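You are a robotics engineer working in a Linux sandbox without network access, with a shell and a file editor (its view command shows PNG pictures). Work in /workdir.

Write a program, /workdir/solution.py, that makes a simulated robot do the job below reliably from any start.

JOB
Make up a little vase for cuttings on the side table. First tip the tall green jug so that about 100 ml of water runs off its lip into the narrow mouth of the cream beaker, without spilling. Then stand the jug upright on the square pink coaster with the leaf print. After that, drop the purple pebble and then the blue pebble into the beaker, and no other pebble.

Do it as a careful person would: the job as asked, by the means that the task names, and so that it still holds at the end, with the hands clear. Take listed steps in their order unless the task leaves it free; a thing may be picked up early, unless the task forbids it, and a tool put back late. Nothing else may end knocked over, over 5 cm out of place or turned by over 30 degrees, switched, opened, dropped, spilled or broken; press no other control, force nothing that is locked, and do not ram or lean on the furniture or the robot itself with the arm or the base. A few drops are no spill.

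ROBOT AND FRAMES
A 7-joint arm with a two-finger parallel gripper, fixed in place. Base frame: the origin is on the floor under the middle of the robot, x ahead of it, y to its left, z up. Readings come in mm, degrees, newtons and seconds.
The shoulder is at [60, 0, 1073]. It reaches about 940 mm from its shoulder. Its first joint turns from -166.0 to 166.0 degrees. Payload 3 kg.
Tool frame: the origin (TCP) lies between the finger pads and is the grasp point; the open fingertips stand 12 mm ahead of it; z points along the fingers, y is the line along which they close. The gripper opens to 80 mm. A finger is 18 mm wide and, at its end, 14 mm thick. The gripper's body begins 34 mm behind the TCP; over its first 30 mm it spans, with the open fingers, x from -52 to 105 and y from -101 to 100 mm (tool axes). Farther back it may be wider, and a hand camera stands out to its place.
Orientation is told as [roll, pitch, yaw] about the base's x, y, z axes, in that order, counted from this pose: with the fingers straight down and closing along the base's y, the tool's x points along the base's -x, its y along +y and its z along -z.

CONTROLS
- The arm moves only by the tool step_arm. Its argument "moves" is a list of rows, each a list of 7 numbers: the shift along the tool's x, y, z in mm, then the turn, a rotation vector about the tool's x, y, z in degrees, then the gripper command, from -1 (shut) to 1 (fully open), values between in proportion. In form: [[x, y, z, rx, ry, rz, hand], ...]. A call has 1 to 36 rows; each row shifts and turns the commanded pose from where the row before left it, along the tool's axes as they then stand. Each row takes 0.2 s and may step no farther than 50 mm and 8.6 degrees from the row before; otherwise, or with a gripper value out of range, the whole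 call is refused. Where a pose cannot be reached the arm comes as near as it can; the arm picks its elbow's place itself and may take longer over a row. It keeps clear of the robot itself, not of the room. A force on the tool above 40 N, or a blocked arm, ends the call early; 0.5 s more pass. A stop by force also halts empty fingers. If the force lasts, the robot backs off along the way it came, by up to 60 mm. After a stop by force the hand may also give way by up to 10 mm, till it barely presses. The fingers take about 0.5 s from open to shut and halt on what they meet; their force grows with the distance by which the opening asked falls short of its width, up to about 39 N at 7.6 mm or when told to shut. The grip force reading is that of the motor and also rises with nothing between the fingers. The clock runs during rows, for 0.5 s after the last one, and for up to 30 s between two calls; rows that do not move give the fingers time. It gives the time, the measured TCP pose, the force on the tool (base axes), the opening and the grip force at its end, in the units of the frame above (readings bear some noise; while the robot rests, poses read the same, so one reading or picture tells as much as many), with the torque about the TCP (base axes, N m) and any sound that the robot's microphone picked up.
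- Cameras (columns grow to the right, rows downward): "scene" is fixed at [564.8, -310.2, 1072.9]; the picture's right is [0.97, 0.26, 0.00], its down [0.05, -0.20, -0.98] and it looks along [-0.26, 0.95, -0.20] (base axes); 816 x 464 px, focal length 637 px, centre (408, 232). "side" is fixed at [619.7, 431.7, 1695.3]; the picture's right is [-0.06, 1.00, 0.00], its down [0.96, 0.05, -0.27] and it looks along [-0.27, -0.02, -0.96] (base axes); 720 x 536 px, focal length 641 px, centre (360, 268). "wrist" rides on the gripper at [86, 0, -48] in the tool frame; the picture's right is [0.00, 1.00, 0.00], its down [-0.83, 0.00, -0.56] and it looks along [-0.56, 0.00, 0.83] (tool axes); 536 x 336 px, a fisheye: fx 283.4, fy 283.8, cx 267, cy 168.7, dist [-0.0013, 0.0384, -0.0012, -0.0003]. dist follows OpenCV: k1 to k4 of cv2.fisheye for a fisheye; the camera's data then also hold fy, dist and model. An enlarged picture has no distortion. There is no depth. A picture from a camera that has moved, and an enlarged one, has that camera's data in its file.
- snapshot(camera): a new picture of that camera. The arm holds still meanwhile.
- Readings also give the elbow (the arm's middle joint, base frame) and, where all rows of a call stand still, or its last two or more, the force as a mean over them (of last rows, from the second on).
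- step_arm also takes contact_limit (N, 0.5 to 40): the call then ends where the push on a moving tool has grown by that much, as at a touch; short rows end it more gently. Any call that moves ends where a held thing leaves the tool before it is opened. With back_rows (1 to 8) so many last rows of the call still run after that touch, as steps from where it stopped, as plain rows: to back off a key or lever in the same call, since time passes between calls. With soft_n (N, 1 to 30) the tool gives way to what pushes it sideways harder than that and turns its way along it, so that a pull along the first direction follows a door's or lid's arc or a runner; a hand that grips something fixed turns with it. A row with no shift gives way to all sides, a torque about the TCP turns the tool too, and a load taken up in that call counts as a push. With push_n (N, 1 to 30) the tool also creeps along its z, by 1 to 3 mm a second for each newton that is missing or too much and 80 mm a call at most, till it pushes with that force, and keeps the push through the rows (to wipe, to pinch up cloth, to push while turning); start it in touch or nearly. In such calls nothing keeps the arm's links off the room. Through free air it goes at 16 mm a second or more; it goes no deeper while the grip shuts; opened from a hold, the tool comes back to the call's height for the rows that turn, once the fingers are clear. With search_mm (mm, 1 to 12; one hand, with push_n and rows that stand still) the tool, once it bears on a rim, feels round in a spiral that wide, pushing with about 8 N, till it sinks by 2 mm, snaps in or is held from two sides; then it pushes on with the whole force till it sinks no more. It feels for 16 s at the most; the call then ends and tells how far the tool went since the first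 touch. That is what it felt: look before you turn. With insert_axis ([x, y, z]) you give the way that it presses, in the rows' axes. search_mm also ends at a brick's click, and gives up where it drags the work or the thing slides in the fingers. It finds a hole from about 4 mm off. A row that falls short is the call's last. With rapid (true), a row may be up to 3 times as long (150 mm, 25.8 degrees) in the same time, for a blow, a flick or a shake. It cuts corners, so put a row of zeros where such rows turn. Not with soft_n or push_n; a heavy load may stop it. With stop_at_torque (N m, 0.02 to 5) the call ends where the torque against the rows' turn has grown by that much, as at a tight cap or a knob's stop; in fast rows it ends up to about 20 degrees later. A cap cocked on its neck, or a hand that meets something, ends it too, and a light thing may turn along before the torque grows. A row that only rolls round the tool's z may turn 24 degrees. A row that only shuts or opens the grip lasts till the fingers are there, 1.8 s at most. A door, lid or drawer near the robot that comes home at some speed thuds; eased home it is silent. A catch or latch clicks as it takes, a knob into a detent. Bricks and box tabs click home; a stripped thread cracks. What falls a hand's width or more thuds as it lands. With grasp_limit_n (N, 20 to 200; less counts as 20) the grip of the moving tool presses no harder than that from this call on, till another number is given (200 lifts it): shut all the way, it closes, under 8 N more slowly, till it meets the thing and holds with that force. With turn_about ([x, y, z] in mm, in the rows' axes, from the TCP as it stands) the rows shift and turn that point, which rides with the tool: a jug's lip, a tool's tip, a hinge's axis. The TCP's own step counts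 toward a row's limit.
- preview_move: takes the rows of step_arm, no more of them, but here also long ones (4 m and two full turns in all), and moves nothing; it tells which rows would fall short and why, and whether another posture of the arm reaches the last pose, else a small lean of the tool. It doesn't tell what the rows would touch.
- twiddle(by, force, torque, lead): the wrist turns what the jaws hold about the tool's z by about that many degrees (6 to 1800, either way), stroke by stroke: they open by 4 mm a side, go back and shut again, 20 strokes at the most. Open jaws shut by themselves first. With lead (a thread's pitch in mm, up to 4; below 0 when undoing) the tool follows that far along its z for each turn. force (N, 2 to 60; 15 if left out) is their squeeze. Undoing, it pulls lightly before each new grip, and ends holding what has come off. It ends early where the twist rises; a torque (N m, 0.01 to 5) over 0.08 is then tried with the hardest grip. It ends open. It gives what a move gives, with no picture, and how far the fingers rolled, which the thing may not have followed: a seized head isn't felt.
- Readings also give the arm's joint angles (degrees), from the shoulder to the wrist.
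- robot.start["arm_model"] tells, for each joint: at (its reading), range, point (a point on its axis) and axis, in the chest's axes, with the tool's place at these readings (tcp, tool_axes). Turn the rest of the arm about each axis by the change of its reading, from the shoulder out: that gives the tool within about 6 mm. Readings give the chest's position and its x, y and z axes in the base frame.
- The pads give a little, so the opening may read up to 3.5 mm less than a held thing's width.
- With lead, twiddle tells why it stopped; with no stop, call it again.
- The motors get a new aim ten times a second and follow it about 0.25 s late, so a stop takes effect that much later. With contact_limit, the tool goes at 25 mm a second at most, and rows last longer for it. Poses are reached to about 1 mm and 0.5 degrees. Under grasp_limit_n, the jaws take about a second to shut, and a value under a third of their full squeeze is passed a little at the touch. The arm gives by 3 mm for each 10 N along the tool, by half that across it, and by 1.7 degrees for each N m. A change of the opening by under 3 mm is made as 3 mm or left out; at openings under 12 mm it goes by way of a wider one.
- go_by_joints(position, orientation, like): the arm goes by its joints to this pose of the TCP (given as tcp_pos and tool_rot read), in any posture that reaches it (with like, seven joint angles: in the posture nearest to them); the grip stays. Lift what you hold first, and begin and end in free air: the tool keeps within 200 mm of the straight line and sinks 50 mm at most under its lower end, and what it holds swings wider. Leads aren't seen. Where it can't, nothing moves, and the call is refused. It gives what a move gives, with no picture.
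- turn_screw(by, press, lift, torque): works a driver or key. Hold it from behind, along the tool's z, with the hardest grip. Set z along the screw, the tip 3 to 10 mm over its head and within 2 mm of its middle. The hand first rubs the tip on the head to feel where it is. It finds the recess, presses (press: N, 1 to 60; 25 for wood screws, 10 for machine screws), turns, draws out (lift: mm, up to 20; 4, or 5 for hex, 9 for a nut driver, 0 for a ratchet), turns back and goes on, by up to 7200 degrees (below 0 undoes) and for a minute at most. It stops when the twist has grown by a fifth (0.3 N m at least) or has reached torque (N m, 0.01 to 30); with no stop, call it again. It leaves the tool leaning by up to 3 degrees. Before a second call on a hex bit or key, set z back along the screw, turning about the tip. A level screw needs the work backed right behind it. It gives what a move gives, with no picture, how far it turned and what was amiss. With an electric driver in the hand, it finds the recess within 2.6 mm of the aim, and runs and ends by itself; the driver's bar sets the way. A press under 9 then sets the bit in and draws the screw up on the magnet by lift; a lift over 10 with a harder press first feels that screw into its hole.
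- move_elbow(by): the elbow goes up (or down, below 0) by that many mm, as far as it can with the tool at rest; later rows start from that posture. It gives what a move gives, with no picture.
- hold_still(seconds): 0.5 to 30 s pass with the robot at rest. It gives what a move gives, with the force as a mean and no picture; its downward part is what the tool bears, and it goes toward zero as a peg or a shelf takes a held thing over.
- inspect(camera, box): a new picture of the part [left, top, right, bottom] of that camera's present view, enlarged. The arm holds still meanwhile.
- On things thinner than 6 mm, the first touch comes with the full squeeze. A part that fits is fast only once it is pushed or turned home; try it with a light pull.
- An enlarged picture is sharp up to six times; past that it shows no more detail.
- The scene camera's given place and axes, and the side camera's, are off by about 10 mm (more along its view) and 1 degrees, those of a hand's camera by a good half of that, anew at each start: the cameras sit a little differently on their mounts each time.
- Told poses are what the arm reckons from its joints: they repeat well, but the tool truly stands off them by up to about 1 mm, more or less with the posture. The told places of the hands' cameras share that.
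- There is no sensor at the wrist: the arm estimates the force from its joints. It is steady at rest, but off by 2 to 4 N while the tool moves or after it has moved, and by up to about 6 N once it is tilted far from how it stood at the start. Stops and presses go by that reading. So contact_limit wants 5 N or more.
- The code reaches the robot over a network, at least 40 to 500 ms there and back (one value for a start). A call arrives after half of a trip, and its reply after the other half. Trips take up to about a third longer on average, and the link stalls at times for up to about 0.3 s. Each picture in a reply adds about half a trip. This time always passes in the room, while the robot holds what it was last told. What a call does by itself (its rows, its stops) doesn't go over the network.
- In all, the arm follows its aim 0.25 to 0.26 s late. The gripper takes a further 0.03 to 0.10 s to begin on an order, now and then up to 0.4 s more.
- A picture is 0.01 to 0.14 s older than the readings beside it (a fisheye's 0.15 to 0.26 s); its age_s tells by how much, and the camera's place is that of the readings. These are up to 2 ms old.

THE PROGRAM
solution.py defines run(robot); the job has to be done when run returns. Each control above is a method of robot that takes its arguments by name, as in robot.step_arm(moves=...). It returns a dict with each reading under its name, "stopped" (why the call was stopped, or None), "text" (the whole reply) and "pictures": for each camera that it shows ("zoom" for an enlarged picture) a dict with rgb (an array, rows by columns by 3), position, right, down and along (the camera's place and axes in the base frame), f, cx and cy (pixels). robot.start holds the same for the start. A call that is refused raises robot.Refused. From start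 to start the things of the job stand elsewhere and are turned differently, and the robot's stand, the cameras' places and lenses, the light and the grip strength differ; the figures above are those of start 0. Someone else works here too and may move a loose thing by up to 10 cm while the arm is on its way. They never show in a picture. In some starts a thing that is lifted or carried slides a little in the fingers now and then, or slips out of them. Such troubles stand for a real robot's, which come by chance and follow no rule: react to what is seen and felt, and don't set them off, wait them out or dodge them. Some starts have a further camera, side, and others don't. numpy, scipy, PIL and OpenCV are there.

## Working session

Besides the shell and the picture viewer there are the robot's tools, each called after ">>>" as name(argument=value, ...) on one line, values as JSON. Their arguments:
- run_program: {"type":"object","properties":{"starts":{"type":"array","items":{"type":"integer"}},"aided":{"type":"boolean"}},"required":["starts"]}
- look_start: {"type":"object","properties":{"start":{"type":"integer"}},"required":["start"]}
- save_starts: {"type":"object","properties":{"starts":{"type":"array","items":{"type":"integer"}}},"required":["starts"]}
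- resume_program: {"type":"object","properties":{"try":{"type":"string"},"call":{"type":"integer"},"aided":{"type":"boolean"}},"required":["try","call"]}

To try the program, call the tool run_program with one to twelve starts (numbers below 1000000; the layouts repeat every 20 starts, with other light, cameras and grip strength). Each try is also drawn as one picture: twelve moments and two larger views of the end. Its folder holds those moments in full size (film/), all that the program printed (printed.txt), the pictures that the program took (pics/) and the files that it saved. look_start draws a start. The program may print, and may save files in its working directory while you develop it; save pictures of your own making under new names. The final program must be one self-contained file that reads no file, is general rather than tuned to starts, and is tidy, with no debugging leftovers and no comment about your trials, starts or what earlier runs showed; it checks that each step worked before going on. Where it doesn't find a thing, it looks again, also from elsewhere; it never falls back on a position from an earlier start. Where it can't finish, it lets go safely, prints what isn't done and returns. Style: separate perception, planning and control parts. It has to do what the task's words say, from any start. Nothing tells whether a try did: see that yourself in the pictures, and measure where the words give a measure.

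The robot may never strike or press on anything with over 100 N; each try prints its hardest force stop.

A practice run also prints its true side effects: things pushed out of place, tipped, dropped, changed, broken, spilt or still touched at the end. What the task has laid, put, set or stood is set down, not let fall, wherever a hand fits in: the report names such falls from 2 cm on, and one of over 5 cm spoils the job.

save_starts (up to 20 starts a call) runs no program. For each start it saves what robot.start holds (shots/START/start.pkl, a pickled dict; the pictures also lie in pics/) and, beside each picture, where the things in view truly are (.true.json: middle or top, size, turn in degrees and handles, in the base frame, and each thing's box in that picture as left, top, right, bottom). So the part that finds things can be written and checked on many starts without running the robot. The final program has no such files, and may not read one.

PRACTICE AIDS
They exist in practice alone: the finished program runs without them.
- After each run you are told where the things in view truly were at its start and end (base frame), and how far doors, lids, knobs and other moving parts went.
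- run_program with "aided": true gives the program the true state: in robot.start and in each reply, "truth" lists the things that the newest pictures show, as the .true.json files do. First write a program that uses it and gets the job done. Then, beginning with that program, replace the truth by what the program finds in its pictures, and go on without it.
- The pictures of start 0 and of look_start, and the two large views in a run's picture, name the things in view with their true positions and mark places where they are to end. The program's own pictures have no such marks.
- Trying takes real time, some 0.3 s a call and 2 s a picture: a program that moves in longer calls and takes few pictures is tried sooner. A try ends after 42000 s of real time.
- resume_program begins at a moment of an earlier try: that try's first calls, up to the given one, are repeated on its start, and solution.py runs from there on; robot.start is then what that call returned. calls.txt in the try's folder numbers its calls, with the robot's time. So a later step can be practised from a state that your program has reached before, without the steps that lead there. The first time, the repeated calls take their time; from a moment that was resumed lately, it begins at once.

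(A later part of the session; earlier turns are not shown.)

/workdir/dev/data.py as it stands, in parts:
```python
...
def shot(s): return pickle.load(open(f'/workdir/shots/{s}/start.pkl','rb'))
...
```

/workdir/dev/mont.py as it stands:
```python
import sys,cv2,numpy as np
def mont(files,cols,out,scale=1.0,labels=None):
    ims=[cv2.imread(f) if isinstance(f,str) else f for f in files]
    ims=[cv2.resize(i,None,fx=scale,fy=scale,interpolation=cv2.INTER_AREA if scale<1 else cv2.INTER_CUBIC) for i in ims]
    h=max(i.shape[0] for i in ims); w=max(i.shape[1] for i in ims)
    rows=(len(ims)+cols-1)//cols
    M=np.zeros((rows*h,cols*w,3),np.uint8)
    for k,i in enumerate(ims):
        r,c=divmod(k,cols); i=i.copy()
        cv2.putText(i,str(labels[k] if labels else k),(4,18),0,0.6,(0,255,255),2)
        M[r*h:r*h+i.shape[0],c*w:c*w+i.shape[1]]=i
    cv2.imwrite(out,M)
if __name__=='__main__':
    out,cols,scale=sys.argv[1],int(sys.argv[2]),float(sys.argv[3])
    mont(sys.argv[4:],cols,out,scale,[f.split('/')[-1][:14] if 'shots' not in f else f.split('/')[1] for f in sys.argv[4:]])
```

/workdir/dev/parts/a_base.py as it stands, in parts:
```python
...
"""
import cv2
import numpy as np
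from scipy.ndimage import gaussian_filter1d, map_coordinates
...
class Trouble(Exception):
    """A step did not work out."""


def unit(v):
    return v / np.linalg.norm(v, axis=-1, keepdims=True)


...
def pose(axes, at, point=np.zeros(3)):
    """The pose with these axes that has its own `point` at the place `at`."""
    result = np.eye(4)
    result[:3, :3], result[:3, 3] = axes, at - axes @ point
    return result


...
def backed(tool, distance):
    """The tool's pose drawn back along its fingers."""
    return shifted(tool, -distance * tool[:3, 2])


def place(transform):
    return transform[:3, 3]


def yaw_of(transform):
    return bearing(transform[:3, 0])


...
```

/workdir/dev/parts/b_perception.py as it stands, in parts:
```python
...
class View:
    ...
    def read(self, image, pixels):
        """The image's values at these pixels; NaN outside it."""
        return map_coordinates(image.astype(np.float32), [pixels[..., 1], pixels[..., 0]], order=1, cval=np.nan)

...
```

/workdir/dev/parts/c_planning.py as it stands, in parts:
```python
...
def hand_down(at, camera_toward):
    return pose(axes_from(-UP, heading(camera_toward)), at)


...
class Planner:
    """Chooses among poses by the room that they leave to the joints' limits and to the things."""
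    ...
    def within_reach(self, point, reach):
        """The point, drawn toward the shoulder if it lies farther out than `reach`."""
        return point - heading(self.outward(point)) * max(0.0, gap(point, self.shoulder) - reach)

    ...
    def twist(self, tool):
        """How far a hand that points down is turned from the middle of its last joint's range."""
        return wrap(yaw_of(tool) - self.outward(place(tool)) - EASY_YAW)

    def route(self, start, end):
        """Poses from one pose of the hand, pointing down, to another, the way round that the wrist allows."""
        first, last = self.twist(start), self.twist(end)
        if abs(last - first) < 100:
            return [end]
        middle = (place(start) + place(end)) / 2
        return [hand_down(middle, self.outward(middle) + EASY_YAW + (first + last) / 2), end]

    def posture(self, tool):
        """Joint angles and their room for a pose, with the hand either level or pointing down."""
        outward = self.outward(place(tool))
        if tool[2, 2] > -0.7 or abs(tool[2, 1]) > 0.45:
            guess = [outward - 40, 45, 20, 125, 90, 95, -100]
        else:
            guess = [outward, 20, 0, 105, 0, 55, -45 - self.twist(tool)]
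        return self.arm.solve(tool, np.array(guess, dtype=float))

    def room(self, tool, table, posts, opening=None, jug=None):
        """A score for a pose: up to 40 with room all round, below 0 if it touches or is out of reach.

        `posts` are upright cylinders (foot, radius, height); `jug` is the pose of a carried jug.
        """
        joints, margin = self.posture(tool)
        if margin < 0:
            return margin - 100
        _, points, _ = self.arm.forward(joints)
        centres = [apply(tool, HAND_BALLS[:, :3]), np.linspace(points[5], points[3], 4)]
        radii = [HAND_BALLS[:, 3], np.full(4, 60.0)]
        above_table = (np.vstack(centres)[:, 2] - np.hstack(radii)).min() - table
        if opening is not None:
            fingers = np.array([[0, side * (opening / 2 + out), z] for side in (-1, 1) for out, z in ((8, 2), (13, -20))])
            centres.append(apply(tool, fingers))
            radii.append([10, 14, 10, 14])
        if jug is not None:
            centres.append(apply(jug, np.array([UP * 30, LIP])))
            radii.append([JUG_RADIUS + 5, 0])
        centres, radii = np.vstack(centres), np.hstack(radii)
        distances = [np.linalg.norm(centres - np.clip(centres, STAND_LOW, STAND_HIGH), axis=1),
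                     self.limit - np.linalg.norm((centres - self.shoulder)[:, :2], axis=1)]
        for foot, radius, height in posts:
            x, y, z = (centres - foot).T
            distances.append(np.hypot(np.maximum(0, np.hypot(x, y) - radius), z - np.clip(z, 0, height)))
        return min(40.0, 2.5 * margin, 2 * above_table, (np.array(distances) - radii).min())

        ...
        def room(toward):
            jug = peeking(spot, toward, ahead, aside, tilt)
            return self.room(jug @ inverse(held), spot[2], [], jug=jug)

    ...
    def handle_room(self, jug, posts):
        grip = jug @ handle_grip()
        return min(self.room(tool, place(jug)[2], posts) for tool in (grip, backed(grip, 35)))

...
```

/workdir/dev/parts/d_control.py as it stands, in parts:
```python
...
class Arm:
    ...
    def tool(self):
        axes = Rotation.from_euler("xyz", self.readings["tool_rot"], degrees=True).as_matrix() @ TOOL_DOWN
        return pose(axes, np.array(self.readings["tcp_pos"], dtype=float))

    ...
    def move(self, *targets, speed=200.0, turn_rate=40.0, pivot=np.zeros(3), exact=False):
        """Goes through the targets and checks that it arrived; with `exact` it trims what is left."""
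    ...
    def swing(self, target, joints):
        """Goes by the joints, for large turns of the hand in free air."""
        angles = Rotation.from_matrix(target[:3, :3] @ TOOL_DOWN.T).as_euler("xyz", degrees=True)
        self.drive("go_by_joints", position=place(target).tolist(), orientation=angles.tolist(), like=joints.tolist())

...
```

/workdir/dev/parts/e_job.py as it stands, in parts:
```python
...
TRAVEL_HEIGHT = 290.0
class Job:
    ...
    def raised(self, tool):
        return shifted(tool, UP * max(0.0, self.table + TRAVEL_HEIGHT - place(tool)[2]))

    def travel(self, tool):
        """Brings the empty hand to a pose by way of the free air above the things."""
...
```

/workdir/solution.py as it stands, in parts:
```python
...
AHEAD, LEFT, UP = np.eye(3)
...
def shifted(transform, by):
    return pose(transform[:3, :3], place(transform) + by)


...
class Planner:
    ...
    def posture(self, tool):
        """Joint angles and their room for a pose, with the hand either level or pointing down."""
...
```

```bash
cd /workdir && cat dev/parts/e_job.py dev/parts/z_dev.py dev/dry.py dev/build.sh
```

```text
# ---------------------------------------------------------------------------------------------
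# The job
# ---------------------------------------------------------------------------------------------

FIRST_PORTION_ML, ENOUGH_ML, TOO_MUCH_ML, FULL_JUG_ML = 75.0, 91.0, 125.0, 380.0
TRAVEL_HEIGHT = 290.0


class Job:
    def __init__(self, robot):
        self.arm, self.planner = Arm(robot), Planner(robot.start)
        self.eyes = Eyes(self.arm)
        self.things, self.sightings = {}, []
        self.table = self.flow = None
        self.held = None  # the jug's pose in the tool's frame while it is held

    # Getting about and looking

    def posts(self, *left_out):
        """The obstacles on the table."""
        return [post for shape, thing in self.things.items() if shape not in (COASTER, *left_out)
                for post in (jug_posts(thing) if shape is JUG else [(beaker_post if shape is BEAKER else pebble_post)(thing)])]

    def raised(self, tool):
        return shifted(tool, UP * max(0.0, self.table + TRAVEL_HEIGHT - place(tool)[2]))

    def travel(self, tool):
        """Brings the empty hand to a pose by way of the free air above the things."""
        start, end = self.raised(self.arm.tool), self.raised(tool)
        if abs(start[2, 1]) < 0.45 and abs(end[2, 1]) < 0.45:
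            self.arm.move(start, *self.planner.route(start, end), tool)
        else:
            self.arm.move(shifted(start, UP * 90))
            self.arm.swing(shifted(end, UP * 90), self.planner.posture(shifted(end, UP * 90))[0])
            self.arm.move(tool)

    def look_down(self, spot, height, twist=None, **options):
        if twist is None:
            twist = self.planner.twist(self.arm.tool)
        self.travel(self.planner.viewpoint(np.r_[spot[:2], self.table], height, twist, **options))
        return self.eyes.look()

    def middle(self):
        return np.mean([place(thing) for thing in self.things.values()], axis=0)

    def find(self, shape, height=380.0, rises=(0.0,)):
        """Looks for a thing where it was last seen, then over the whole table from several sides."""
        near = np.r_[(place(self.things[shape]) if shape in self.things else self.middle())[:2], self.table]
        for spot, eye, twist, reach in ((near, height, None, 150), (near, 470, 110, 250), (self.middle(), 520, 0, 360),
                                        (self.middle(), 520, -120, 360)):
            view = self.look_down(spot, eye, twist)
            thing = locate(view, shape, np.r_[spot[:2], self.table], reach, rises)
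            if thing is not None:
                self.things[shape] = thing
                if gap(place(thing), spot) < 50 and eye == height or shape is not JUG:
                    return view
                view = self.look_down(place(thing), height)
                thing = locate(view, shape, place(thing), 40, rises)
                if thing is not None:
                    self.things[shape] = thing
                    return view
        raise Trouble(f"the {shape.name} is not to be seen")

    def update(self, view, shapes, reach=130):
        """Notes where these things are now, as far as the view shows them."""
        for shape in shapes:
            near, within = (place(self.things[shape]), reach) if shape in self.things else (self.middle(), 320)
            thing = locate(view, shape, np.r_[near[:2], self.table], within)
            if thing is not None:
                self.things[shape] = thing

    # Survey

    def anchor(self):
        """Roughly where the jug stands, from the scene camera or else from a look round."""
        for picture in (View(self.arm.readings["pictures"]["scene"]), None):
            spot = spot_jug(picture or self.eyes.scene())
            if spot is not None and gap(spot, self.planner.shoulder) < 1000:
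                return spot
        first = self.planner.outward(place(self.arm.tool))
        for turn in range(0, -161, -32):
            at = self.planner.shoulder + heading(first + turn) * 380 + UP * 150
            self.arm.move(*self.planner.route(self.arm.tool, hand_down(at, first + turn + 180)))
            spot = spot_jug(self.eyes.look())
            if spot is not None:
                return spot
        raise Trouble("the green jug is not to be seen")

    def sight(self, view):
        """Adds what a view shows of the jug, the beaker and the coaster to the sightings."""
        for shape in (JUG, BEAKER, COASTER):
            if shape in self.things:
                thing = locate(view, shape, place(self.things[shape]), 40, (-24, -12, 0, 12, 24))
            else:
                thing = locate(view, shape, place(self.things[JUG]), 380)
            if thing is not None:
                self.things.setdefault(shape, thing)
                self.sightings.append((view, shape, thing, shape))

    def recalibrate(self):
        """Fits the camera's mount to all sightings; gives the poses by key and whether the sightings agree."""
        self.eyes.mount, things, shares = calibrate(self.sightings)
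        self.table = place(things[JUG])[2]
        for thing in self.things.values():
            thing[2, 3] = self.table
        return things, np.mean(shares) > 0.7 and np.min(shares) > 0.3

    def survey(self):
        """Finds the things and the table's height, calibrates the hand's camera and gauges the jug's water."""
        spot = self.anchor()
        self.table = spot[2]
        self.planner.bound(spot, 200)
        self.arm.move(shifted(self.arm.tool, UP * max(0.0, self.table + 480 - place(self.arm.tool)[2])))
        self.things[JUG] = standing(spot, 0)
        for _ in range(3):
            view = self.find(JUG, 540, range(-90, 91, 10))
            self.things = {JUG: locate(view, JUG, place(self.things[JUG]), 20, (-5, 0, 5))}
            self.table, self.sightings = place(self.things[JUG])[2], []
            self.eyes.cast = self.eyes.cast + colour_cast(view, place(self.things[JUG]))
            self.sight(view)
            if COASTER in self.things:
                self.planner.bound(place(self.things[COASTER]), 60)
            overviews = []
            for twist, slant in ((-120, 0), (-45, 220), (25, 0), (110, 0)):
                overviews.append(self.look_down(self.middle(), 460, twist, slant=slant))
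                self.sight(overviews[-1])
            self.sight(self.look_down(place(self.things[JUG]), 390))
            things, agreed = self.recalibrate()
            if agreed and len(things) == 3:
                break
        else:
            raise Trouble("the jug, the beaker and the coaster are not all to be seen")
        self.things = things
        self.planner.bound(max((place(thing) for thing in things.values()), key=lambda at: gap(at, self.planner.shoulder)), 60)
        for view in overviews:
            view.camera = self.eyes.mount.camera(view)
            self.update(view, [shape for shape in (PURPLE, BLUE, GREY) if shape not in self.things])
        self.flow = Flow(self.gauge_jug())

    def gauge_jug(self):
        """The ml in the jug; a high guess, which makes the first portions small, if they cannot be seen."""
        jug, twist = self.things[JUG], self.planner.twist(self.arm.tool)
        for turn in (twist, twist - 80, twist - 160):
            view = self.look_down(place(jug), 390, turn, slant=90, backs=(0,))
            far_wall = place(jug) + unit((place(jug) - place(view.camera)) * [1, 1, 0]) * 50 + UP * 15
            ml = jug_fill(self.eyes.zoom(view, far_wall, 55), jug)
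            if ml is not None:
                return ml
        return FULL_JUG_ML

    # The jug

    def jug_in_place(self, sightings=None):
        """Checks in a new picture that the standing jug is where it was."""
        view, jug = self.eyes.look(), self.things[JUG]
        seen, share = refine(view, JUG, jug, rise=2.0, reaches=(10, 6, 3, 3))
        if share < 0.45 or np.linalg.norm(place(seen) - place(jug)) > 7:
            raise Trouble("the jug is not where it was")
        if sightings is not None:
            sightings.append((view, seen))

    def turn_jug(self, turn):
        """Spreads the fingers in the jug's mouth and turns it where it stands."""
        arm, foot = self.arm, place(self.things[JUG])
        first = self.planner.outward(foot) + EASY_YAW - turn / 2
        arm.set_opening(MOUTH_OPENING)
        try:
            self.travel(hand_down(foot + UP * (JUG_HEIGHT + 50), first))
            self.jug_in_place()
            arm.move(hand_down(foot + UP * (JUG_HEIGHT + 18), first), speed=80)
            self.jug_in_place()
            arm.move(hand_down(foot + UP * (JUG_HEIGHT - 8), first), speed=60)
            arm.grip(FULL_OPENING, 5)
            if not 58 < arm.opening < 76:
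                raise Trouble("the fingers missed the jug's mouth")
            arm.move(*(hand_down(place(arm.tool), first + turn * part) for part in (0.5, 1.0)), turn_rate=35)
        finally:
            arm.grip(MOUTH_OPENING)
            arm.move(self.raised(arm.tool), speed=120)

    def grip_handle(self, view):
        """Closes in on the handle step by step, and pinches it; `view` shows the jug from above."""
        arm, seen = self.arm, [(view, self.things[JUG])]
        grip = self.things[JUG] @ handle_grip()
        arm.set_opening(HANDLE_OPENING)
        self.travel(shifted(backed(grip, 75), UP * 15))
        self.jug_in_place(seen)
        for back in (48, 24):
            arm.move(backed(grip, back), speed=70)
            self.jug_in_place(seen)
        if abs(place(self.things[JUG])[2] - self.table) < 2.5:
            key = len(self.sightings)
            self.sightings += [(view, JUG, jug, key) for view, jug in seen]
            self.things[JUG] = self.recalibrate()[0][key]
        arm.move(self.things[JUG] @ handle_grip(), speed=50, exact=True)
        self.jug_in_place()
        self.held = inverse(arm.tool) @ self.things[JUG]
        arm.grip(0, 6)
        self.check_hold()

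    def check_hold(self):
        """Checks that the jug is in the hand and notes how it sits there; gives the view."""
        view = self.eyes.look()
        held, share = held_jug(view, self.held)
        if not 8 < self.arm.opening < 19 or share < 0.4:
            raise Trouble("the jug is not safely in the hand")
        self.held = held
        return view

    def carry(self, *jugs, speed=100.0, turn_rate=20.0, pivot=TOE):
        self.arm.move(*(jug @ inverse(self.held) for jug in jugs), speed=speed, turn_rate=turn_rate, pivot=apply(self.held, pivot))

    def let_go(self):
        self.arm.grip(HANDLE_OPENING)
        self.held, tool = None, self.arm.tool
        self.arm.move(backed(tool, 30), shifted(backed(tool, 75), UP * 15), speed=80)

    def take_jug(self, rises=(0.0,)):
        """Turns the jug's handle within reach if need be, takes it and lifts the jug."""
        last = None
        for _ in range(6):
            view = self.find(JUG, 400, rises)
            self.update(view, (BEAKER,))
            turn = self.planner.jug_turn(self.things[JUG], self.things[BEAKER], self.posts(JUG))
            try:
                if turn:
                    self.turn_jug(turn)
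                    continue
                self.grip_handle(view)
                on_toe, *lifted = lift_off(self.things[JUG])
                self.carry(on_toe, speed=50, turn_rate=15)
                self.check_hold()
            except Trouble as trouble:
                last = trouble
                if self.held is not None and self.arm.opening > 8:
                    self.carry(self.things[JUG], speed=50, turn_rate=15)
                if abs(self.arm.tool[2, 1]) > 0.45:
                    self.let_go()
                continue
            self.carry(*map(self.planner.clear_of_wall, lifted), speed=90)
            self.check_hold()
            return
        raise Trouble(f"the jug could not be taken: {last}")

    def carry_tilt(self):
        return min(74.0, self.flow.onset() - 7)

    def peek(self, shape, ahead, aside, toward=None):
        """Looks past the carried jug for a thing, from farther off if it is not there; gives the view."""
        spot, tilt = place(self.things[shape]), self.carry_tilt()
        for forward, right in ((0, 0), (-70, 90), (-70, -40), (-150, 60), (0, 160)):
            bearing_now = toward if toward is not None else self.planner.peek_bearing(spot, self.held, ahead, aside, tilt)
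            jug = self.planner.clear_of_wall(peeking(spot, bearing_now, ahead + forward, aside + right, tilt))
            if self.planner.room(jug @ inverse(self.held), self.table, [], jug=jug) < -5:
                continue
            self.carry(jug)
            view = self.check_hold()
            thing = locate(view, shape, spot, 150)
            if thing is not None:
                self.things[shape] = thing
                return view
        raise Trouble(f"the {shape.name} is not to be seen")

    def gauge_beaker(self):
        """Looks into the beaker past the jug; gives the ml in it and the bearing for pouring."""
        for _ in range(4):
            before = self.things[BEAKER]
            toward = self.planner.pour_bearing(before, self.held)
            view = self.peek(BEAKER, 45, 120, toward)
            beaker = self.things[BEAKER]
            if gap(place(beaker), place(before)) < 15:
                ml = beaker_fill(self.eyes.zoom(view, place(beaker) + UP * 70, 62), beaker)
                if ml is not None:
                    return ml, toward
        raise Trouble("the water in the beaker is not to be seen")

    def pour_portion(self, wanted, toward):
        """Tips the jug once over the beaker; gives the tilts that it went through."""
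        beaker, safe, first = self.things[BEAKER], self.carry_tilt(), self.flow.onset() - 2.5
        ready = pouring(beaker, toward, safe)
        self.carry(shifted(ready, UP * 75), ready, speed=90, pivot=LIP)
        self.check_hold()
        self.carry(pouring(beaker, toward, first), speed=30, turn_rate=7, pivot=LIP)
        try:
            self.check_hold()
            tilts = self.flow.portion(first, wanted)
            self.arm.follow([pouring(beaker, toward, tilt) @ inverse(self.held) for tilt in tilts])
            self.check_hold()
        finally:
            self.carry(ready, shifted(ready, UP * 75), speed=80, turn_rate=12, pivot=LIP)
        return np.r_[first, tilts]

    def pour(self):
        """Pours in portions, and measures the beaker's water after each."""
        ml, toward = self.gauge_beaker()
        for _ in range(7):
            if ml >= ENOUGH_ML:
                break
            tilts = self.pour_portion((FIRST_PORTION_ML if ml < 10 else TARGET_ML) - ml, toward)
            before, (ml, toward) = ml, self.gauge_beaker()
            self.flow.learn(tilts, ml - before)
        print(f"The beaker holds about {ml:.0f} ml.")
        if not ENOUGH_ML <= ml <= TOO_MUCH_ML:
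            raise Trouble(f"the beaker holds {ml:.0f} ml")

    def put_jug(self, spot):
        """Stands the carried jug on a spot and lets go of it."""
        wanted_later = [place(self.things[shape]) for shape in (PURPLE, BLUE, BEAKER) if shape in self.things]
        handle, _ = self.planner.best_handle(spot, self.posts(JUG), range(150, 245, 15), 190, wanted_later)
        poses = [self.planner.clear_of_wall(jug) for jug in set_down(spot, handle)]
        self.carry(poses[0])
        self.check_hold()
        self.carry(*poses[1:3], speed=70, turn_rate=12)
        self.check_hold()
        self.carry(*poses[3:], speed=30, turn_rate=8)
        self.things[JUG] = standing(spot, handle)
        self.let_go()

    def stand_jug(self):
        """Stands the jug on the coaster, and checks that it is upright and covers it."""
        for _ in range(3):
            if self.held is None:
                self.take_jug(rises=(0.0, COASTER_HEIGHT))
            self.peek(COASTER, -60, 200)
            coaster = place(self.things[COASTER])
            self.planner.limit = max(self.planner.limit, gap(coaster, self.planner.shoulder) + 60)
            self.put_jug(coaster + UP * COASTER_HEIGHT)
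            view = self.look_down(coaster, 520, 110, backs=(170, 230, 290))
            jug, share = refine(view, JUG, self.things[JUG], reaches=(10, 6, 3))
            uncovered = np.nansum(view.at(COASTER.mask(view), level_grid(coaster, 180)) > 0.9) * MAP_STEP ** 2
            self.stand_dbg = share, gap(place(jug), coaster), uncovered
            if share > 0.5 and gap(place(jug), coaster) < 15 and uncovered < 800:
                self.things[JUG] = jug
                return
            self.update(view, (COASTER,))
        raise Trouble("the jug does not stand on the coaster")

    # The pebbles

    def take_pebble(self, shape):
        """Picks a pebble up."""
        arm = self.arm
        arm.set_opening(PEBBLE_OPENING)
        view = self.find(shape)
        self.update(view, [other for other in (BEAKER, PURPLE, BLUE, GREY) if other in self.things and other is not shape])
        pebble = self.things[shape]
        grip = self.planner.pebble_grip(pebble, self.posts(shape))
        self.travel(backed(grip, 90))
        seen = locate(self.eyes.look(), shape, place(pebble), 20)
        if seen is None or gap(place(seen), place(pebble)) > 10:
            arm.move(backed(grip, 120))
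            raise Trouble(f"the {shape.name} is not where it was")
        grip = shifted(grip, place(seen) - place(pebble))
        try:
            arm.move(backed(grip, 20), speed=90)
            arm.move(grip, speed=50, exact=True)
            arm.grip(0, 5)
        finally:
            arm.move(backed(grip, 45), speed=90)
        self.check_pebble(shape)

    def check_pebble(self, shape):
        if not 15 < self.arm.opening < 40:
            raise Trouble(f"the {shape.name} is not in the hand")

    def release_pebble(self, shape):
        """Carries the pebble over the beaker's mouth and lets it fall."""
        arm, posts = self.arm, self.posts(shape, BEAKER)
        for _ in range(4):
            beaker = self.things[BEAKER]
            drop = self.planner.pebble_drop(beaker, arm.tool, posts)
            arm.move(*self.planner.crossing(arm.tool, shifted(drop, UP * 38), self.table, posts), speed=120)
            self.update(self.eyes.look(), (BEAKER,))
            if gap(place(self.things[BEAKER]), place(beaker)) > 12:
                continue
            arm.move(shifted(drop, place(self.things[BEAKER]) - place(beaker)), speed=60)
            below = locate(self.eyes.look(), BEAKER, place(self.things[BEAKER]), 30)
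            self.check_pebble(shape)
            if below is not None and gap(place(below), place(arm.tool)) < 6:
                arm.grip(arm.opening + 10)
                return
        raise Trouble("the hand is not over the beaker")

    def put_pebble_back(self, shape):
        """Lays a pebble that is still in the hand where it came from."""
        if self.arm.command < -0.9 and self.arm.opening > 15:
            posts = self.posts(shape)
            grip = self.planner.pebble_grip(self.things[shape], posts)
            self.arm.move(*self.planner.crossing(self.arm.tool, backed(grip, 45), self.table, posts), backed(grip, 3), speed=90)
            self.arm.grip(PEBBLE_OPENING)
            self.arm.move(backed(grip, 45))

    def drop_pebble(self, shape):
        """Drops a pebble into the beaker, and checks that it does not lie on the table."""
        last = None
        for _ in range(5):
            try:
                self.take_pebble(shape)
                self.release_pebble(shape)
            except Trouble as trouble:
                last = trouble
                self.put_pebble_back(shape)
                continue
            beaker = place(self.things[BEAKER])
            view = self.look_down(beaker, 420)
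            stray = locate(view, shape, beaker, 300)
            if stray is None:
                del self.things[shape]
                return
            self.things[shape], last = stray, "it fell beside the beaker"
        raise Trouble(last)

    def withdraw(self):
        """Sets the jug down if it is still held, and takes the hand clear of the things."""
        if self.held is not None:
            if self.arm.opening > 3:
                self.put_jug(place(self.things[JUG]))
            else:
                self.arm.grip(HANDLE_OPENING)
        if self.table is not None:
            self.arm.move(self.raised(self.arm.tool))


def run(robot):
    job = Job(robot)
    steps = [("find the things", job.survey),
             ("take the jug", job.take_jug),
             ("pour about 100 ml into the beaker", job.pour),
             ("stand the jug on the coaster", job.stand_jug),
             ("drop the purple pebble into the beaker", lambda: job.drop_pebble(PURPLE)),
             ("drop the blue pebble into the beaker", lambda: job.drop_pebble(BLUE))]
    try:
        while steps:
            steps[0][1]()
            steps.pop(0)
        print("The job is done.")
    except Trouble as trouble:
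        print(f"Stopped, because {trouble}. Not done: {'; '.join(name for name, _ in steps)}.")
    try:
        job.withdraw()
    except Trouble as trouble:
        print(f"The hand could not withdraw: {trouble}.")


# ---- DEV HOOKS (not in the final program)
import pickle, sys, time, traceback
LOG=[]; NOTES=[]
def _who():
    f=sys._getframe(2); names=[]
    while f is not None:
        if f.f_code.co_name not in ('call','look','zoom','scene','look_down','<lambda>','run','_run','w','<genexpr>','<listcomp>') and 'solution' in f.f_code.co_filename+str(f.f_globals.get('__name__')) or f.f_globals is globals() and f.f_code.co_name not in ('call','look','zoom','scene','look_down','<lambda>','run','_run','w'): names.append(f.f_code.co_name)
        f=f.f_back
    return '/'.join(names[::-1])
_call=Arm.call
def _logged(self,control,**a):
    r=_call(self,control,**a)
    if control in ('snapshot','inspect'):
        LOG.append(dict(tag=_who()+('/zoom' if control=='inspect' else ''),pic=list(r['pictures'].values())[0],cam=a['camera'],truth=r.get('truth'),tool=self.tool,t=self.readings['time_s'],
                        opening=self.opening,force=self.readings['gripper_force'],q=self.readings['joint angles'],held=JOB.held,mount=vars(JOB.eyes.mount),cast=JOB.eyes.cast,things={k.name:v.copy() for k,v in JOB.things.items()}))
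    elif r['stopped']: print('STOP',_who(),r['time_s'],r['stopped'][:90])
    return r
Arm.call=_logged
_tinit=Trouble.__init__
def _t(self,*a): _tinit(self,*a); print('trouble@',_who(),round(JOB.arm.readings['time_s']),str(a[0])[:70])
Trouble.__init__=_t
_jinit=Job.__init__
def _j(self,robot):
    global JOB; JOB=self; _jinit(self,robot)
Job.__init__=_j
def note(**k): NOTES.append(dict(k,t=JOB.arm.readings['time_s'],n=len(LOG)))
def wrapm(cls,name,after):
    f=getattr(cls,name)
    def w(self,*a,**k):
        r=f(self,*a,**k); after(self,r,*a); return r
    setattr(cls,name,w)
wrapm(Job,'gauge_jug',lambda s,r:(note(kind='fill',ml=r,dbg=jug_fill.dbg),print('fill',round(r),np.round(jug_fill.dbg,2),'z',round(s.table,1),[k.name[:2] for k in s.things])))
wrapm(Job,'gauge_beaker',lambda s,r:(note(kind='level',ml=r[0],dbg=beaker_fill.dbg),print('lvl',round(r[0]),np.round(beaker_fill.dbg,2),end='; ')))
wrapm(Job,'pour_portion',lambda s,r,w,t:(note(kind='portion',tilts=r,wanted=w,ml=s.flow.ml),print('pour',round(s.flow.ml),round(w),round(r[0],1),round(r.max(),1),end='; ')))
wrapm(Job,'stand_jug',lambda s,r:print('stand',np.round(s.stand_dbg,2)))
_run=run
def run(robot):
    try: _run(robot)
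    except Exception: print(traceback.format_exc()[-900:])
    finally: pickle.dump((LOG,NOTES),open('dev.pkl','wb')); print('t',JOB.arm.readings['time_s'],'F',max(e['force'] for e in LOG))
def _dry(self):
    ml,toward=self.gauge_beaker(); ready=pouring(self.things[BEAKER],toward,74)
    self.carry(shifted(ready, UP * 75), ready, speed=90, pivot=LIP); self.check_hold(); self.eyes.scene(); self.carry(shifted(ready, UP * 75), speed=80, pivot=LIP)
Job.pour=_dry
#!/bin/bash
# build.sh [extra dev files...]  (no args: final program)
cd /workdir/dev/parts; cat a_base.py b_perception.py c_planning.py d_control.py e_job.py > /workdir/solution.py
for f in "$@"; do cat "/workdir/dev/$f" >> /workdir/solution.py; done
python3 -m py_compile /workdir/solution.py && wc -l /workdir/solution.py
```

>>> run_program(starts=[0], aided=true)

```text
start 0: the program ran to its end; ended at 122 s after 89 calls; force stops 0; side effects: none; picture: runs/024_start0/film.png
truly, at the start (base frame, mm): enamel jug middle [512.0, 413.0, 805.0], turned 135.0 degrees; stoneware beaker middle [415.0, 521.0, 732.0], turned 84.0 degrees; printed coaster middle [647.0, 566.0, 692.0], turned -70.0 degrees; polished pebble middle [340.0, 421.0, 699.0], turned -94.0 degrees; polished pebble middle [286.0, 482.0, 699.0], turned 102.0 degrees
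truly, at the end (base frame, mm): enamel jug middle [633.0, 544.0, 810.0], turned 149.0 degrees; stoneware beaker middle [415.0, 521.0, 732.0], turned 84.0 degrees; printed coaster middle [647.0, 566.0, 692.0], turned -70.0 degrees; polished pebble middle [340.0, 421.0, 699.0], turned -94.0 degrees; polished pebble middle [286.0, 482.0, 699.0], turned 102.0 degrees; polished pebble middle [460.0, 672.0, 699.0], turned -135.0 degrees; side table middle [489.0, 517.0, 347.0], turned -135.0 degrees
fill 222 [10.47  0.07 28.85  0.06] z 690.2 ['pi', 'cr', 'gr', 'pu', 'bl', 'gr']
lvl 0 [3.458e+01 1.000e-02]; stand [  0.83   1.56 160.  ]
trouble@ drop_pebble/take_pebble/travel/move 114 the arm fell short of its aim
trouble@ drop_pebble/take_pebble/find/travel/move 115 the arm fell short of its aim
trouble@ drop_pebble/take_pebble/find/travel/move 117 the arm fell short of its aim
trouble@ drop_pebble/take_pebble/find/travel/move 119 the arm fell short of its aim
trouble@ drop_pebble/take_pebble/find/travel/move 121 the arm fell short of its aim
trouble@ drop_pebble 121 the arm fell short of its aim
Stopped, because the arm fell short of its aim. Not done: drop the purple pebble into the beaker; drop the blue pebble into the beaker.
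t 121.9 F 39.3
```

View /workdir/runs/024_start0/film.png

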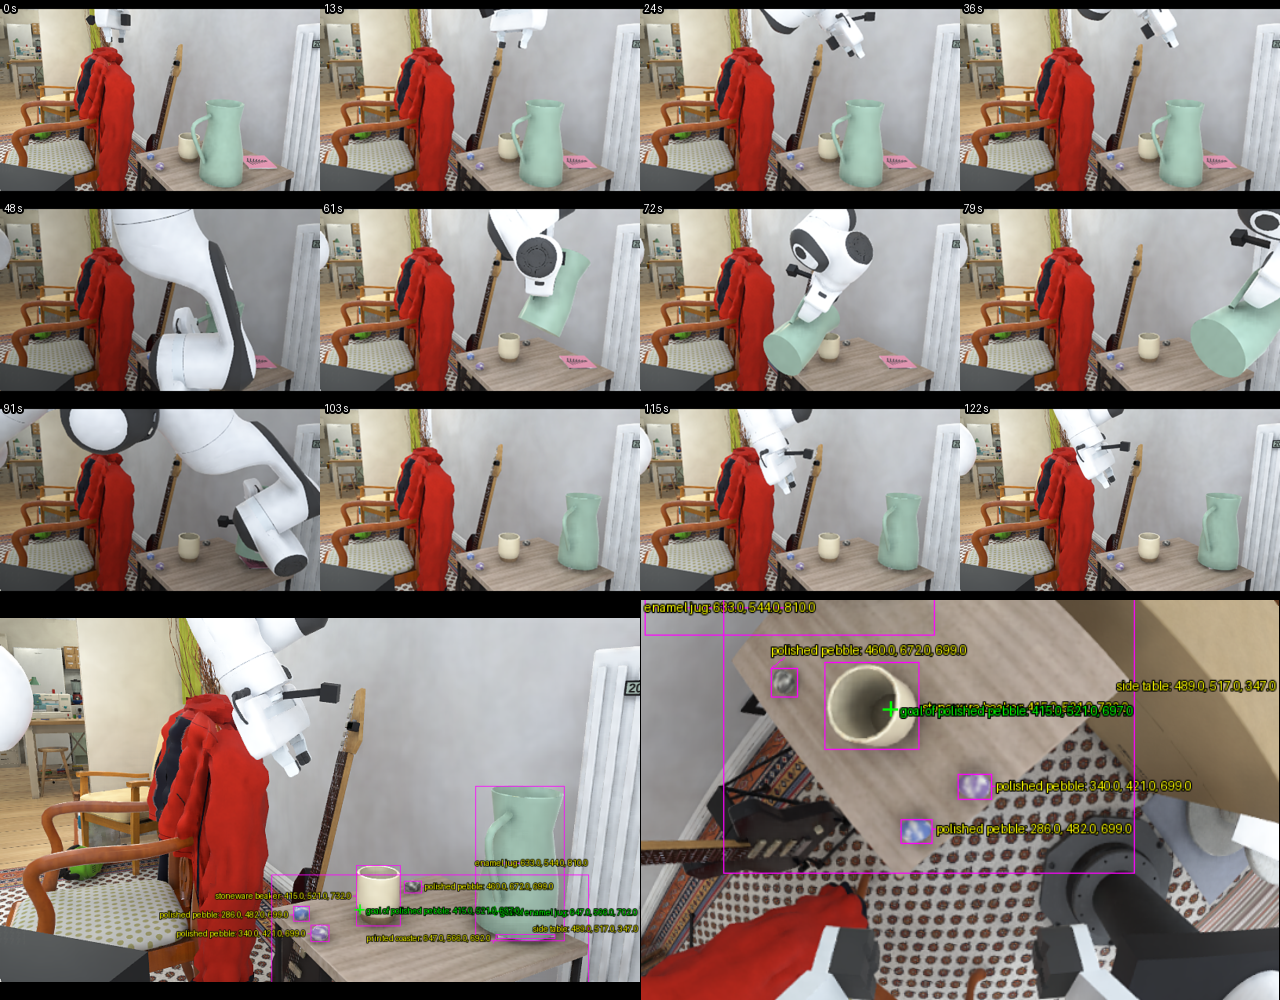

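```bash
cd /workdir && cat dev/load.py dev/data.py | head -80; tail -30 runs/024_start0/calls.txt | cut -c1-260
```

```text
import sys; sys.path.insert(0,'/workdir/dev')
from data import *
from mont import mont
for _p in ('a_base','b_perception','c_planning','d_control'): exec(compile(open(f'/workdir/dev/parts/{_p}.py').read(),_p,'exec'))
import pickle,glob,json,numpy as np
def logs(pat='02[23]_start*'):
    out={}
    for d in sorted(sum([glob.glob('/workdir/runs/'+p) for p in pat.split(',')],[]),key=lambda d:int(d.split('start')[1])):
        try: out[int(d.split('start')[1])]={e['tag']:e for e in pickle.load(open(d+'/log.pkl','rb'))}
        except FileNotFoundError: pass
    return out
def shot(s): return pickle.load(open(f'/workdir/shots/{s}/start.pkl','rb'))
def shot_truth(s,cam='scene'):
    t=json.load(open(glob.glob(f'/workdir/shots/{s}/pics/*{cam}.true.json')[0])); return t if isinstance(t,list) else t.get('things',t)
def T(truth,name): return [t for t in truth if name in t['name']]
def hd(a): return np.array([np.cos(np.radians(a)),np.sin(np.radians(a)),0.])
def tjug(truth):
    t=T(truth,'jug')[0]; c=np.array(t['centre'],float)-26.5*hd(t['yaw']+90.); c[2]=t['foot_top_z'][0]; return c,t['yaw']+90.
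def tthing(t): return np.array([*t['centre'][:2],t['foot_top_z'][0]],float),t['yaw']
np.set_printoptions(precision=1,suppress=True,linewidth=200)
60 80.3 s hold_still
61 80.5 s snapshot
62 85.2 s step_arm
63 86.4 s hold_still
64 86.5 s snapshot
65 89.8 s step_arm
66 91.0 s hold_still
67 91.2 s snapshot
68 93.2 s step_arm
69 95.3 s step_arm
70 97.0 s step_arm
71 99.0 s step_arm
72 103.2 s go_by_joints
73 104.7 s step_arm
74 105.9 s hold_still
75 106.0 s snapshot
76 108.7 s step_arm
77 109.9 s hold_still
78 110.1 s snapshot
79 112.0 s step_arm
80 113.5 s step_arm
81 114.4 s step_arm
82 115.4 s step_arm
83 116.3 s step_arm
84 117.2 s step_arm
85 118.1 s step_arm
86 119.0 s step_arm
87 120.1 s step_arm
88 121.0 s step_arm
89 121.9 s step_arm
```

```bash
cd /workdir && cat >> dev/data.py <<'EOF'
def dev(pat):
    out={}
    for d in sorted(sum([glob.glob('/workdir/runs/'+p) for p in pat.split(',')],[]),key=lambda d:int(d.split('start')[1])):
        try: out[int(d.split('start')[1])]=pickle.load(open(d+'/dev.pkl','rb'))
        except FileNotFoundError: pass
    return out
EOF
cat > tmp/a.py <<'EOF'
exec(open('/workdir/dev/load.py').read())
L,N=dev('024*')[0]
P=Planner(shot(0))
print(P.arm.low,P.arm.high)
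for i,e in enumerate(L): print(i,e['tag'],round(e['t']),place(e['tool']),np.array(e['q']),round(P.twist(e['tool'])))
EOF
python3 tmp/a.py; ls runs/024_start0
```

```text
[-164.  -99. -164.    6. -164.  -33. -209.] [164.  99. 164. 174. 164. 179. 119.]
0 survey/find 6 [ 594.   369.3 1135.6] [ 42.7  26.8 -24.   75.7  40.1  97.1  59.9] -121
1 survey 10 [ 569.5  482.5 1062.1] [ 44.4  42.4 -16.7  60.   40.2  98.1  56.9] -116
2 survey 15 [ 434.6  399.1 1088.8] [ 61.2   4.3 -14.9 109.    1.2  75.2  -0.9] -45
3 survey 19 [ 511.2  542.2 1061.7] [ 64.4  45.9 -10.3  53.5 -22.4  98.4 -60.5] 21
4 survey 24 [ 491.   486.8 1062.6] [  51.6    7.4   -2.7  120.4  -35.9   25.1 -123.9] 109
5 survey 28 [490.  416.4 990.9] [  50.1    6.8   -7.6  131.1  -51.7   17.6 -106.5] 107
6 survey/gauge_jug 31 [ 557.7  438.3 1004.9] [  45.9   16.    -3.7  113.5  -16.7   32.8 -139.1] 108
7 survey/gauge_jug/zoom 31 [ 557.7  438.3 1004.9] [  45.9   16.    -3.7  113.5  -16.7   32.8 -139.1] 108
8 take_jug/find 35 [ 488.4  420.9 1001.9] [  54.2    5.9  -10.7  130.6  -48.2   19.3 -108.8] 106
9 take_jug/grip_handle/jug_in_place 44 [470.9 293.9 858.9] [ -10.3   46.2   18.9  127.7   90.8   94.9 -101.9] -84
10 take_jug/grip_handle/jug_in_place 46 [469.5 319.5 854. ] [  -8.4   48.    20.5  126.1   92.8   93.3 -103. ] -86
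11 take_jug/grip_handle/jug_in_place 49 [468.1 342.6 860.9] [  -7.1   47.8   22.4  125.9   95.2   91.9 -102.6] -88
12 take_jug/grip_handle/jug_in_place 52 [466.9 365.8 869. ] [  -5.7   47.1   24.1  125.5   97.7   89.9 -102.3] -90
13 take_jug/grip_handle/check_hold 56 [466.7 365.6 869.1] [  -5.7   47.3   24.1  125.4   97.5   90.2 -102.6] -90
14 take_jug/check_hold 59 [487.3 385.5 902.2] [ -4.3  37.2  26.9 128.1 104.5  79.4 -86.7] -88
15 take_jug/check_hold 63 [ 524.5  423.3 1052.9] [ -2.5  14.7  32.4 125.8 107.1  63.9 -52.1] -88
16 _dry/gauge_beaker/peek/check_hold 68 [ 515.3  438.3 1018.2] [  6.9  25.6  26.  103.9  52.2  70.8   5.2] -73
17 _dry/gauge_beaker/zoom 68 [ 515.3  438.3 1018.2] [  6.9  25.6  26.  103.9  52.2  70.8   5.2] -73
18 _dry/check_hold 73 [380.6 417.5 934.6] [  8.1  15.6  29.9 130.7  65.7  59.  -10.6] -82
19 _dry 73 [380.6 417.5 934.6] [  8.1  15.6  29.9 130.7  65.7  59.  -10.6] -82
20 stand_jug/peek/check_hold 80 [ 701.3  321.2 1017.7] [ 0.6 36.6 17.9 85.8 52.9 69.7 13. ] -78
21 stand_jug/put_jug/check_hold 86 [ 585.8  499.5 1065.6] [ -0.3  36.9  36.9  98.   85.1  64.5 -41.8] -75
22 stand_jug/put_jug/check_hold 91 [600.9 491.5 913.4] [  1.   63.5  34.2  84.7  82.   77.  -69.2] -75
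23 stand_jug 106 [ 508.2  446.5 1113.7] [-96.3 -13.6 145.1 100.8 158.1 -19.4  42.1] 115
24 drop_pebble/take_pebble/find 110 [305.6 393.8 981.9] [-50.   -3.6 124.4 135.4 128.7 -23.   83.6] 113
calls.txt
dev.pkl
film
film.png
pics
printed.txt
solution.py
```

```bash
cd /workdir && cat >> tmp/a.py <<'EOF'
t=shifted(L[23]['tool'],UP*90)
print(P.posture(t), t[:3,:3].round(2))
t=L[23]['tool']
print(P.posture(t))
EOF
python3 tmp/a.py | tail -5; grep -n "go_by_joints" -B12 -A6 runs/023_start11/solution.py | head -90
```

```text
24 drop_pebble/take_pebble/find 110 [305.6 393.8 981.9] [-50.   -3.6 124.4 135.4 128.7 -23.   83.6] 113
(array([-105.8,  -11.6,  153.2,   87.8,  164. ,  -32.1,   30.2]), np.float64(-14.221075481942728)) [[ 0.6  0.5  0.7]
 [ 0.3 -0.9  0.4]
 [ 0.8 -0.1 -0.6]]
(array([-99.6, -13. , 149.8, 101.4, 152.6, -19.5,  47.2]), 11.425706507755478)
424-        if self.miss(targets[-1]) > (1.2 if exact else 5.0):
425-            self.follow(self.leg(self.tool, targets[-1], speed / 2, turn_rate / 2, pivot))
426-        if self.miss(targets[-1]) > 10.0:
427-            raise Trouble("the arm fell short of its aim")
428-
429-    def miss(self, target):
430-        step = inverse(self.tool) @ target
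431-        return max(np.linalg.norm(place(step)), 2 * np.linalg.norm(spin_vector(step[:3, :3])))
432-
433-    def swing(self, target, joints):
434-        """Goes by the joints, for large turns of the hand in free air."""
435-        angles = Rotation.from_matrix(target[:3, :3] @ TOOL_DOWN.T).as_euler("xyz", degrees=True)
436:        self.readings = self.robot.go_by_joints(position=place(target).tolist(), orientation=angles.tolist(),
437-                                                like=joints.tolist())
438-        if self.readings["stopped"]:
439-            raise Trouble(self.readings["stopped"])
440-
441-    def set_opening(self, opening):
442-        """Sets the opening that the fingers take during the next move."""
```

```bash
cd /workdir && python3 - <<'EOF'
import re
def sub(f,a,b,n=1):
    p='dev/parts/'+f; s=open(p).read(); assert s.count(a)>=1,(f,a); 
    if n==1: assert s.count(a)==1,(f,a,s.count(a))
    open(p,'w').write(s.replace(a,b))
sub('a_base.py','''    """A step did not work out."""
''','''    """A step did not work out."""


class FellShort(Trouble):
    """The arm did not get to a pose."""
''')
sub('d_control.py','raise Trouble("the arm fell short of its aim")','raise FellShort("the arm fell short of its aim")')
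sub('c_planning.py','''    def posture(self, tool):
        """Joint angles and their room for a pose, with the hand either level or pointing down."""
        outward = self.outward(place(tool))
        if tool[2, 2] > -0.7 or abs(tool[2, 1]) > 0.45:
''','''    def posture(self, tool, sideways):
        """Joint angles and their room for a pose, with the hand either sideways, as at the handle, or pointing down."""
        outward = self.outward(place(tool))
        if sideways:
''')
sub('c_planning.py','''    def room(self, tool, table, posts, opening=None, jug=None):''','''    def room(self, tool, table, posts, opening=None, jug=None, sideways=False):''')
sub('c_planning.py','''        joints, margin = self.posture(tool)
''','''        joints, margin = self.posture(tool, sideways or jug is not None)
''')
sub('c_planning.py','''return min(self.room(tool, place(jug)[2], posts) for tool in (grip, backed(grip, 35)))''','''return min(self.room(tool, place(jug)[2], posts, sideways=True) for tool in (grip, backed(grip, 35)))''')
sub('e_job.py','''        self.held = None  # the jug's pose in the tool's frame while it is held
''','''        self.held = None  # the jug's pose in the tool's frame while it is held
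        self.sideways = False  # whether the arm is in its posture for the handle
''')
sub('e_job.py','''    def travel(self, tool):
        """Brings the empty hand to a pose by way of the free air above the things."""
        start, end = self.raised(self.arm.tool), self.raised(tool)
        if abs(start[2, 1]) < 0.45 and abs(end[2, 1]) < 0.45:
            self.arm.move(start, *self.planner.route(start, end), tool)
        else:
            self.arm.move(shifted(start, UP * 90))
            self.arm.swing(shifted(end, UP * 90), self.planner.posture(shifted(end, UP * 90))[0])
            self.arm.move(tool)
''','''    def travel(self, tool, sideways=False):
        """Brings the empty hand to a pose by way of the free air above the things, changing posture if need be."""
        arm, end = self.arm, self.raised(tool)
        if not (sideways or self.sideways):
            with suppress(FellShort):
                arm.move(self.raised(arm.tool), *self.planner.route(arm.tool, end), tool)
                return
        with suppress(FellShort):
            arm.move(self.raised(arm.tool, 90))
        if not sideways:
            end = hand_down(np.r_[self.planner.within_reach(place(end), 560)[:2], self.table], yaw_of(end))
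        end = self.raised(end, 90)
        arm.swing(end, self.planner.posture(end, sideways)[0])
        self.sideways = sideways
        arm.move(self.raised(tool), tool)
''')
sub('e_job.py','''    def raised(self, tool):
        return shifted(tool, UP * max(0.0, self.table + TRAVEL_HEIGHT - place(tool)[2]))''','''    def raised(self, tool, extra=0.0):
        return shifted(tool, UP * max(0.0, self.table + TRAVEL_HEIGHT + extra - place(tool)[2]))''')
sub('e_job.py','''        if twist is None:
            twist = self.planner.twist(self.arm.tool)''','''        if twist is None:
            twist = 0.0 if self.sideways else self.planner.twist(self.arm.tool)''')
sub('e_job.py','self.travel(shifted(backed(grip, 75), UP * 15))','self.travel(shifted(backed(grip, 75), UP * 15), sideways=True)')
sub('e_job.py','if abs(self.arm.tool[2, 1]) > 0.45:','if self.sideways:')
sub('e_job.py','self.arm.move(shifted(self.arm.tool, UP * max(0.0, self.table + 480 - place(self.arm.tool)[2])))','self.arm.move(self.raised(self.arm.tool, 190))')
sub('a_base.py','''import cv2
''','''from contextlib import suppress

import cv2
''')
EOF
cat > dev/ed.py <<'EOF'
def sub(f,a,b,n=1):
    p='/workdir/dev/parts/'+f; s=open(p).read(); assert s.count(a)>=1,(f,a)
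    if n==1: assert s.count(a)==1,(f,a,s.count(a))
    open(p,'w').write(s.replace(a,b))
EOF
cat > tmp/b.py <<'EOF'
exec(open('/workdir/dev/load.py').read())
L,N=dev('024*')[0]
ims=[cv2.resize(L[i]['pic']['rgb'],(536,336)) for i in (6,7,16,17,18,19,20,23,24)]
from PIL import Image
Image.fromarray(np.vstack([np.hstack(ims[i:i+3]) for i in (0,3,6)])).save('/workdir/tmp/m.png')
print(L[7]['pic']['rgb'].shape,L[7]['pic']['f'])
EOF
python3 tmp/b.py; dev/build.sh parts/z_dev.py dry.py
```

```text
(536, 536, 3) 1886.3
1542 /workdir/solution.py
```

View /workdir/tmp/m.png

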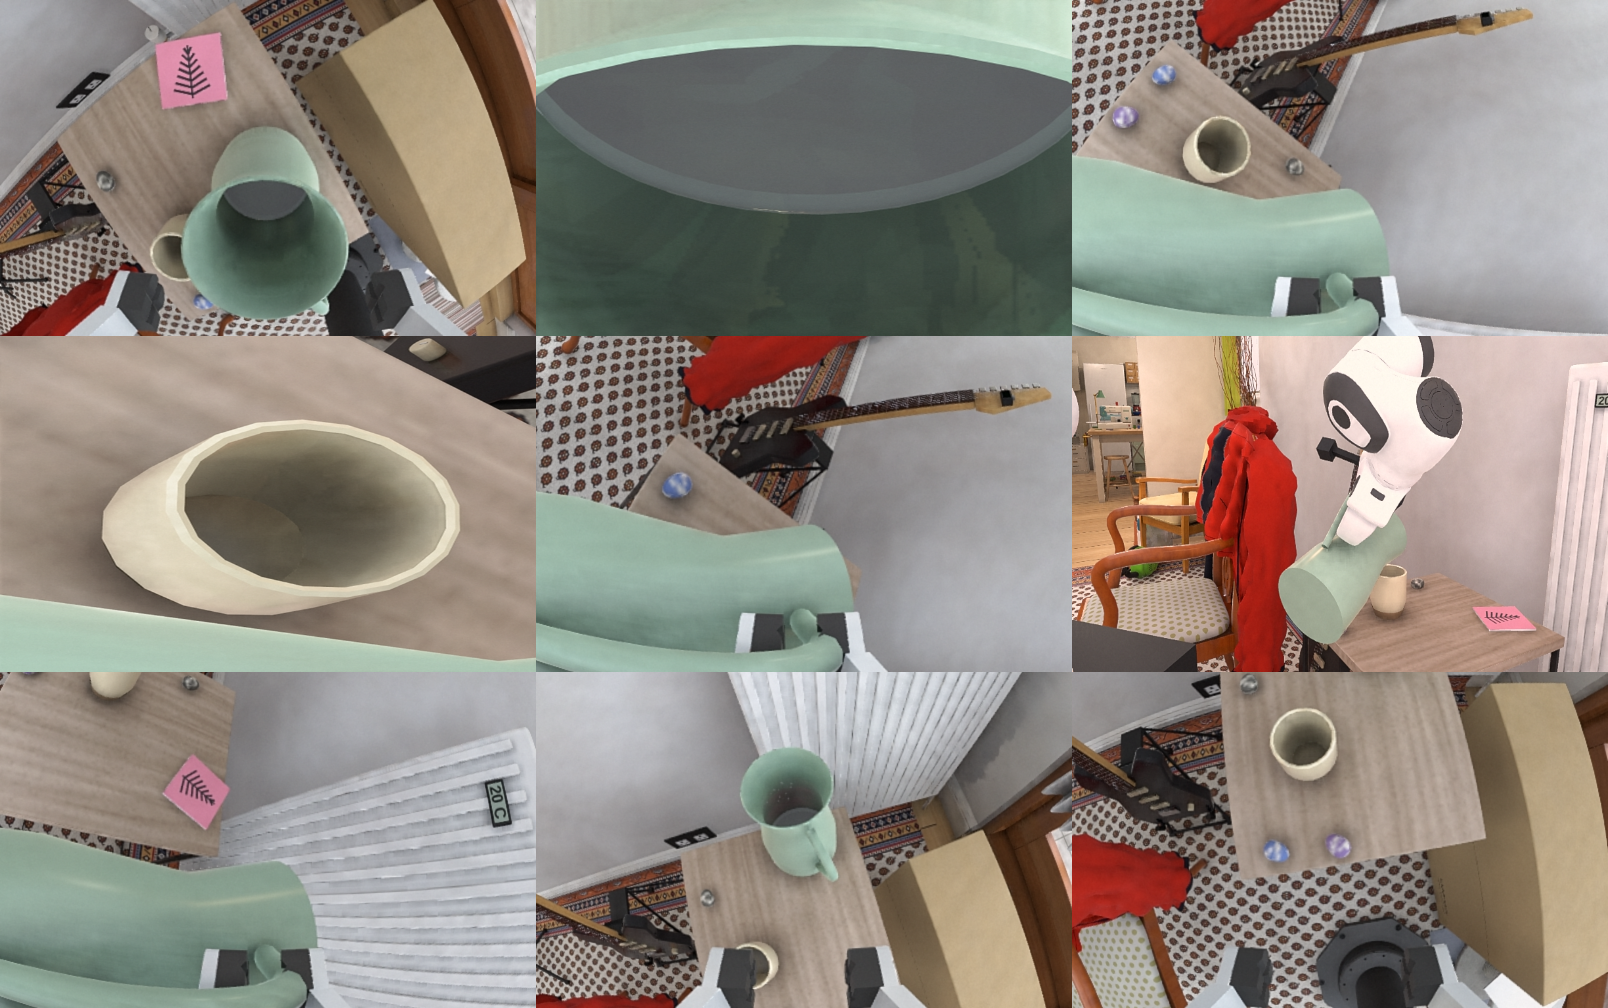

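>>> resume_program(try="024_start0", call=0, aided=true)

```text
refused: call: 1 to 89 in that try
```

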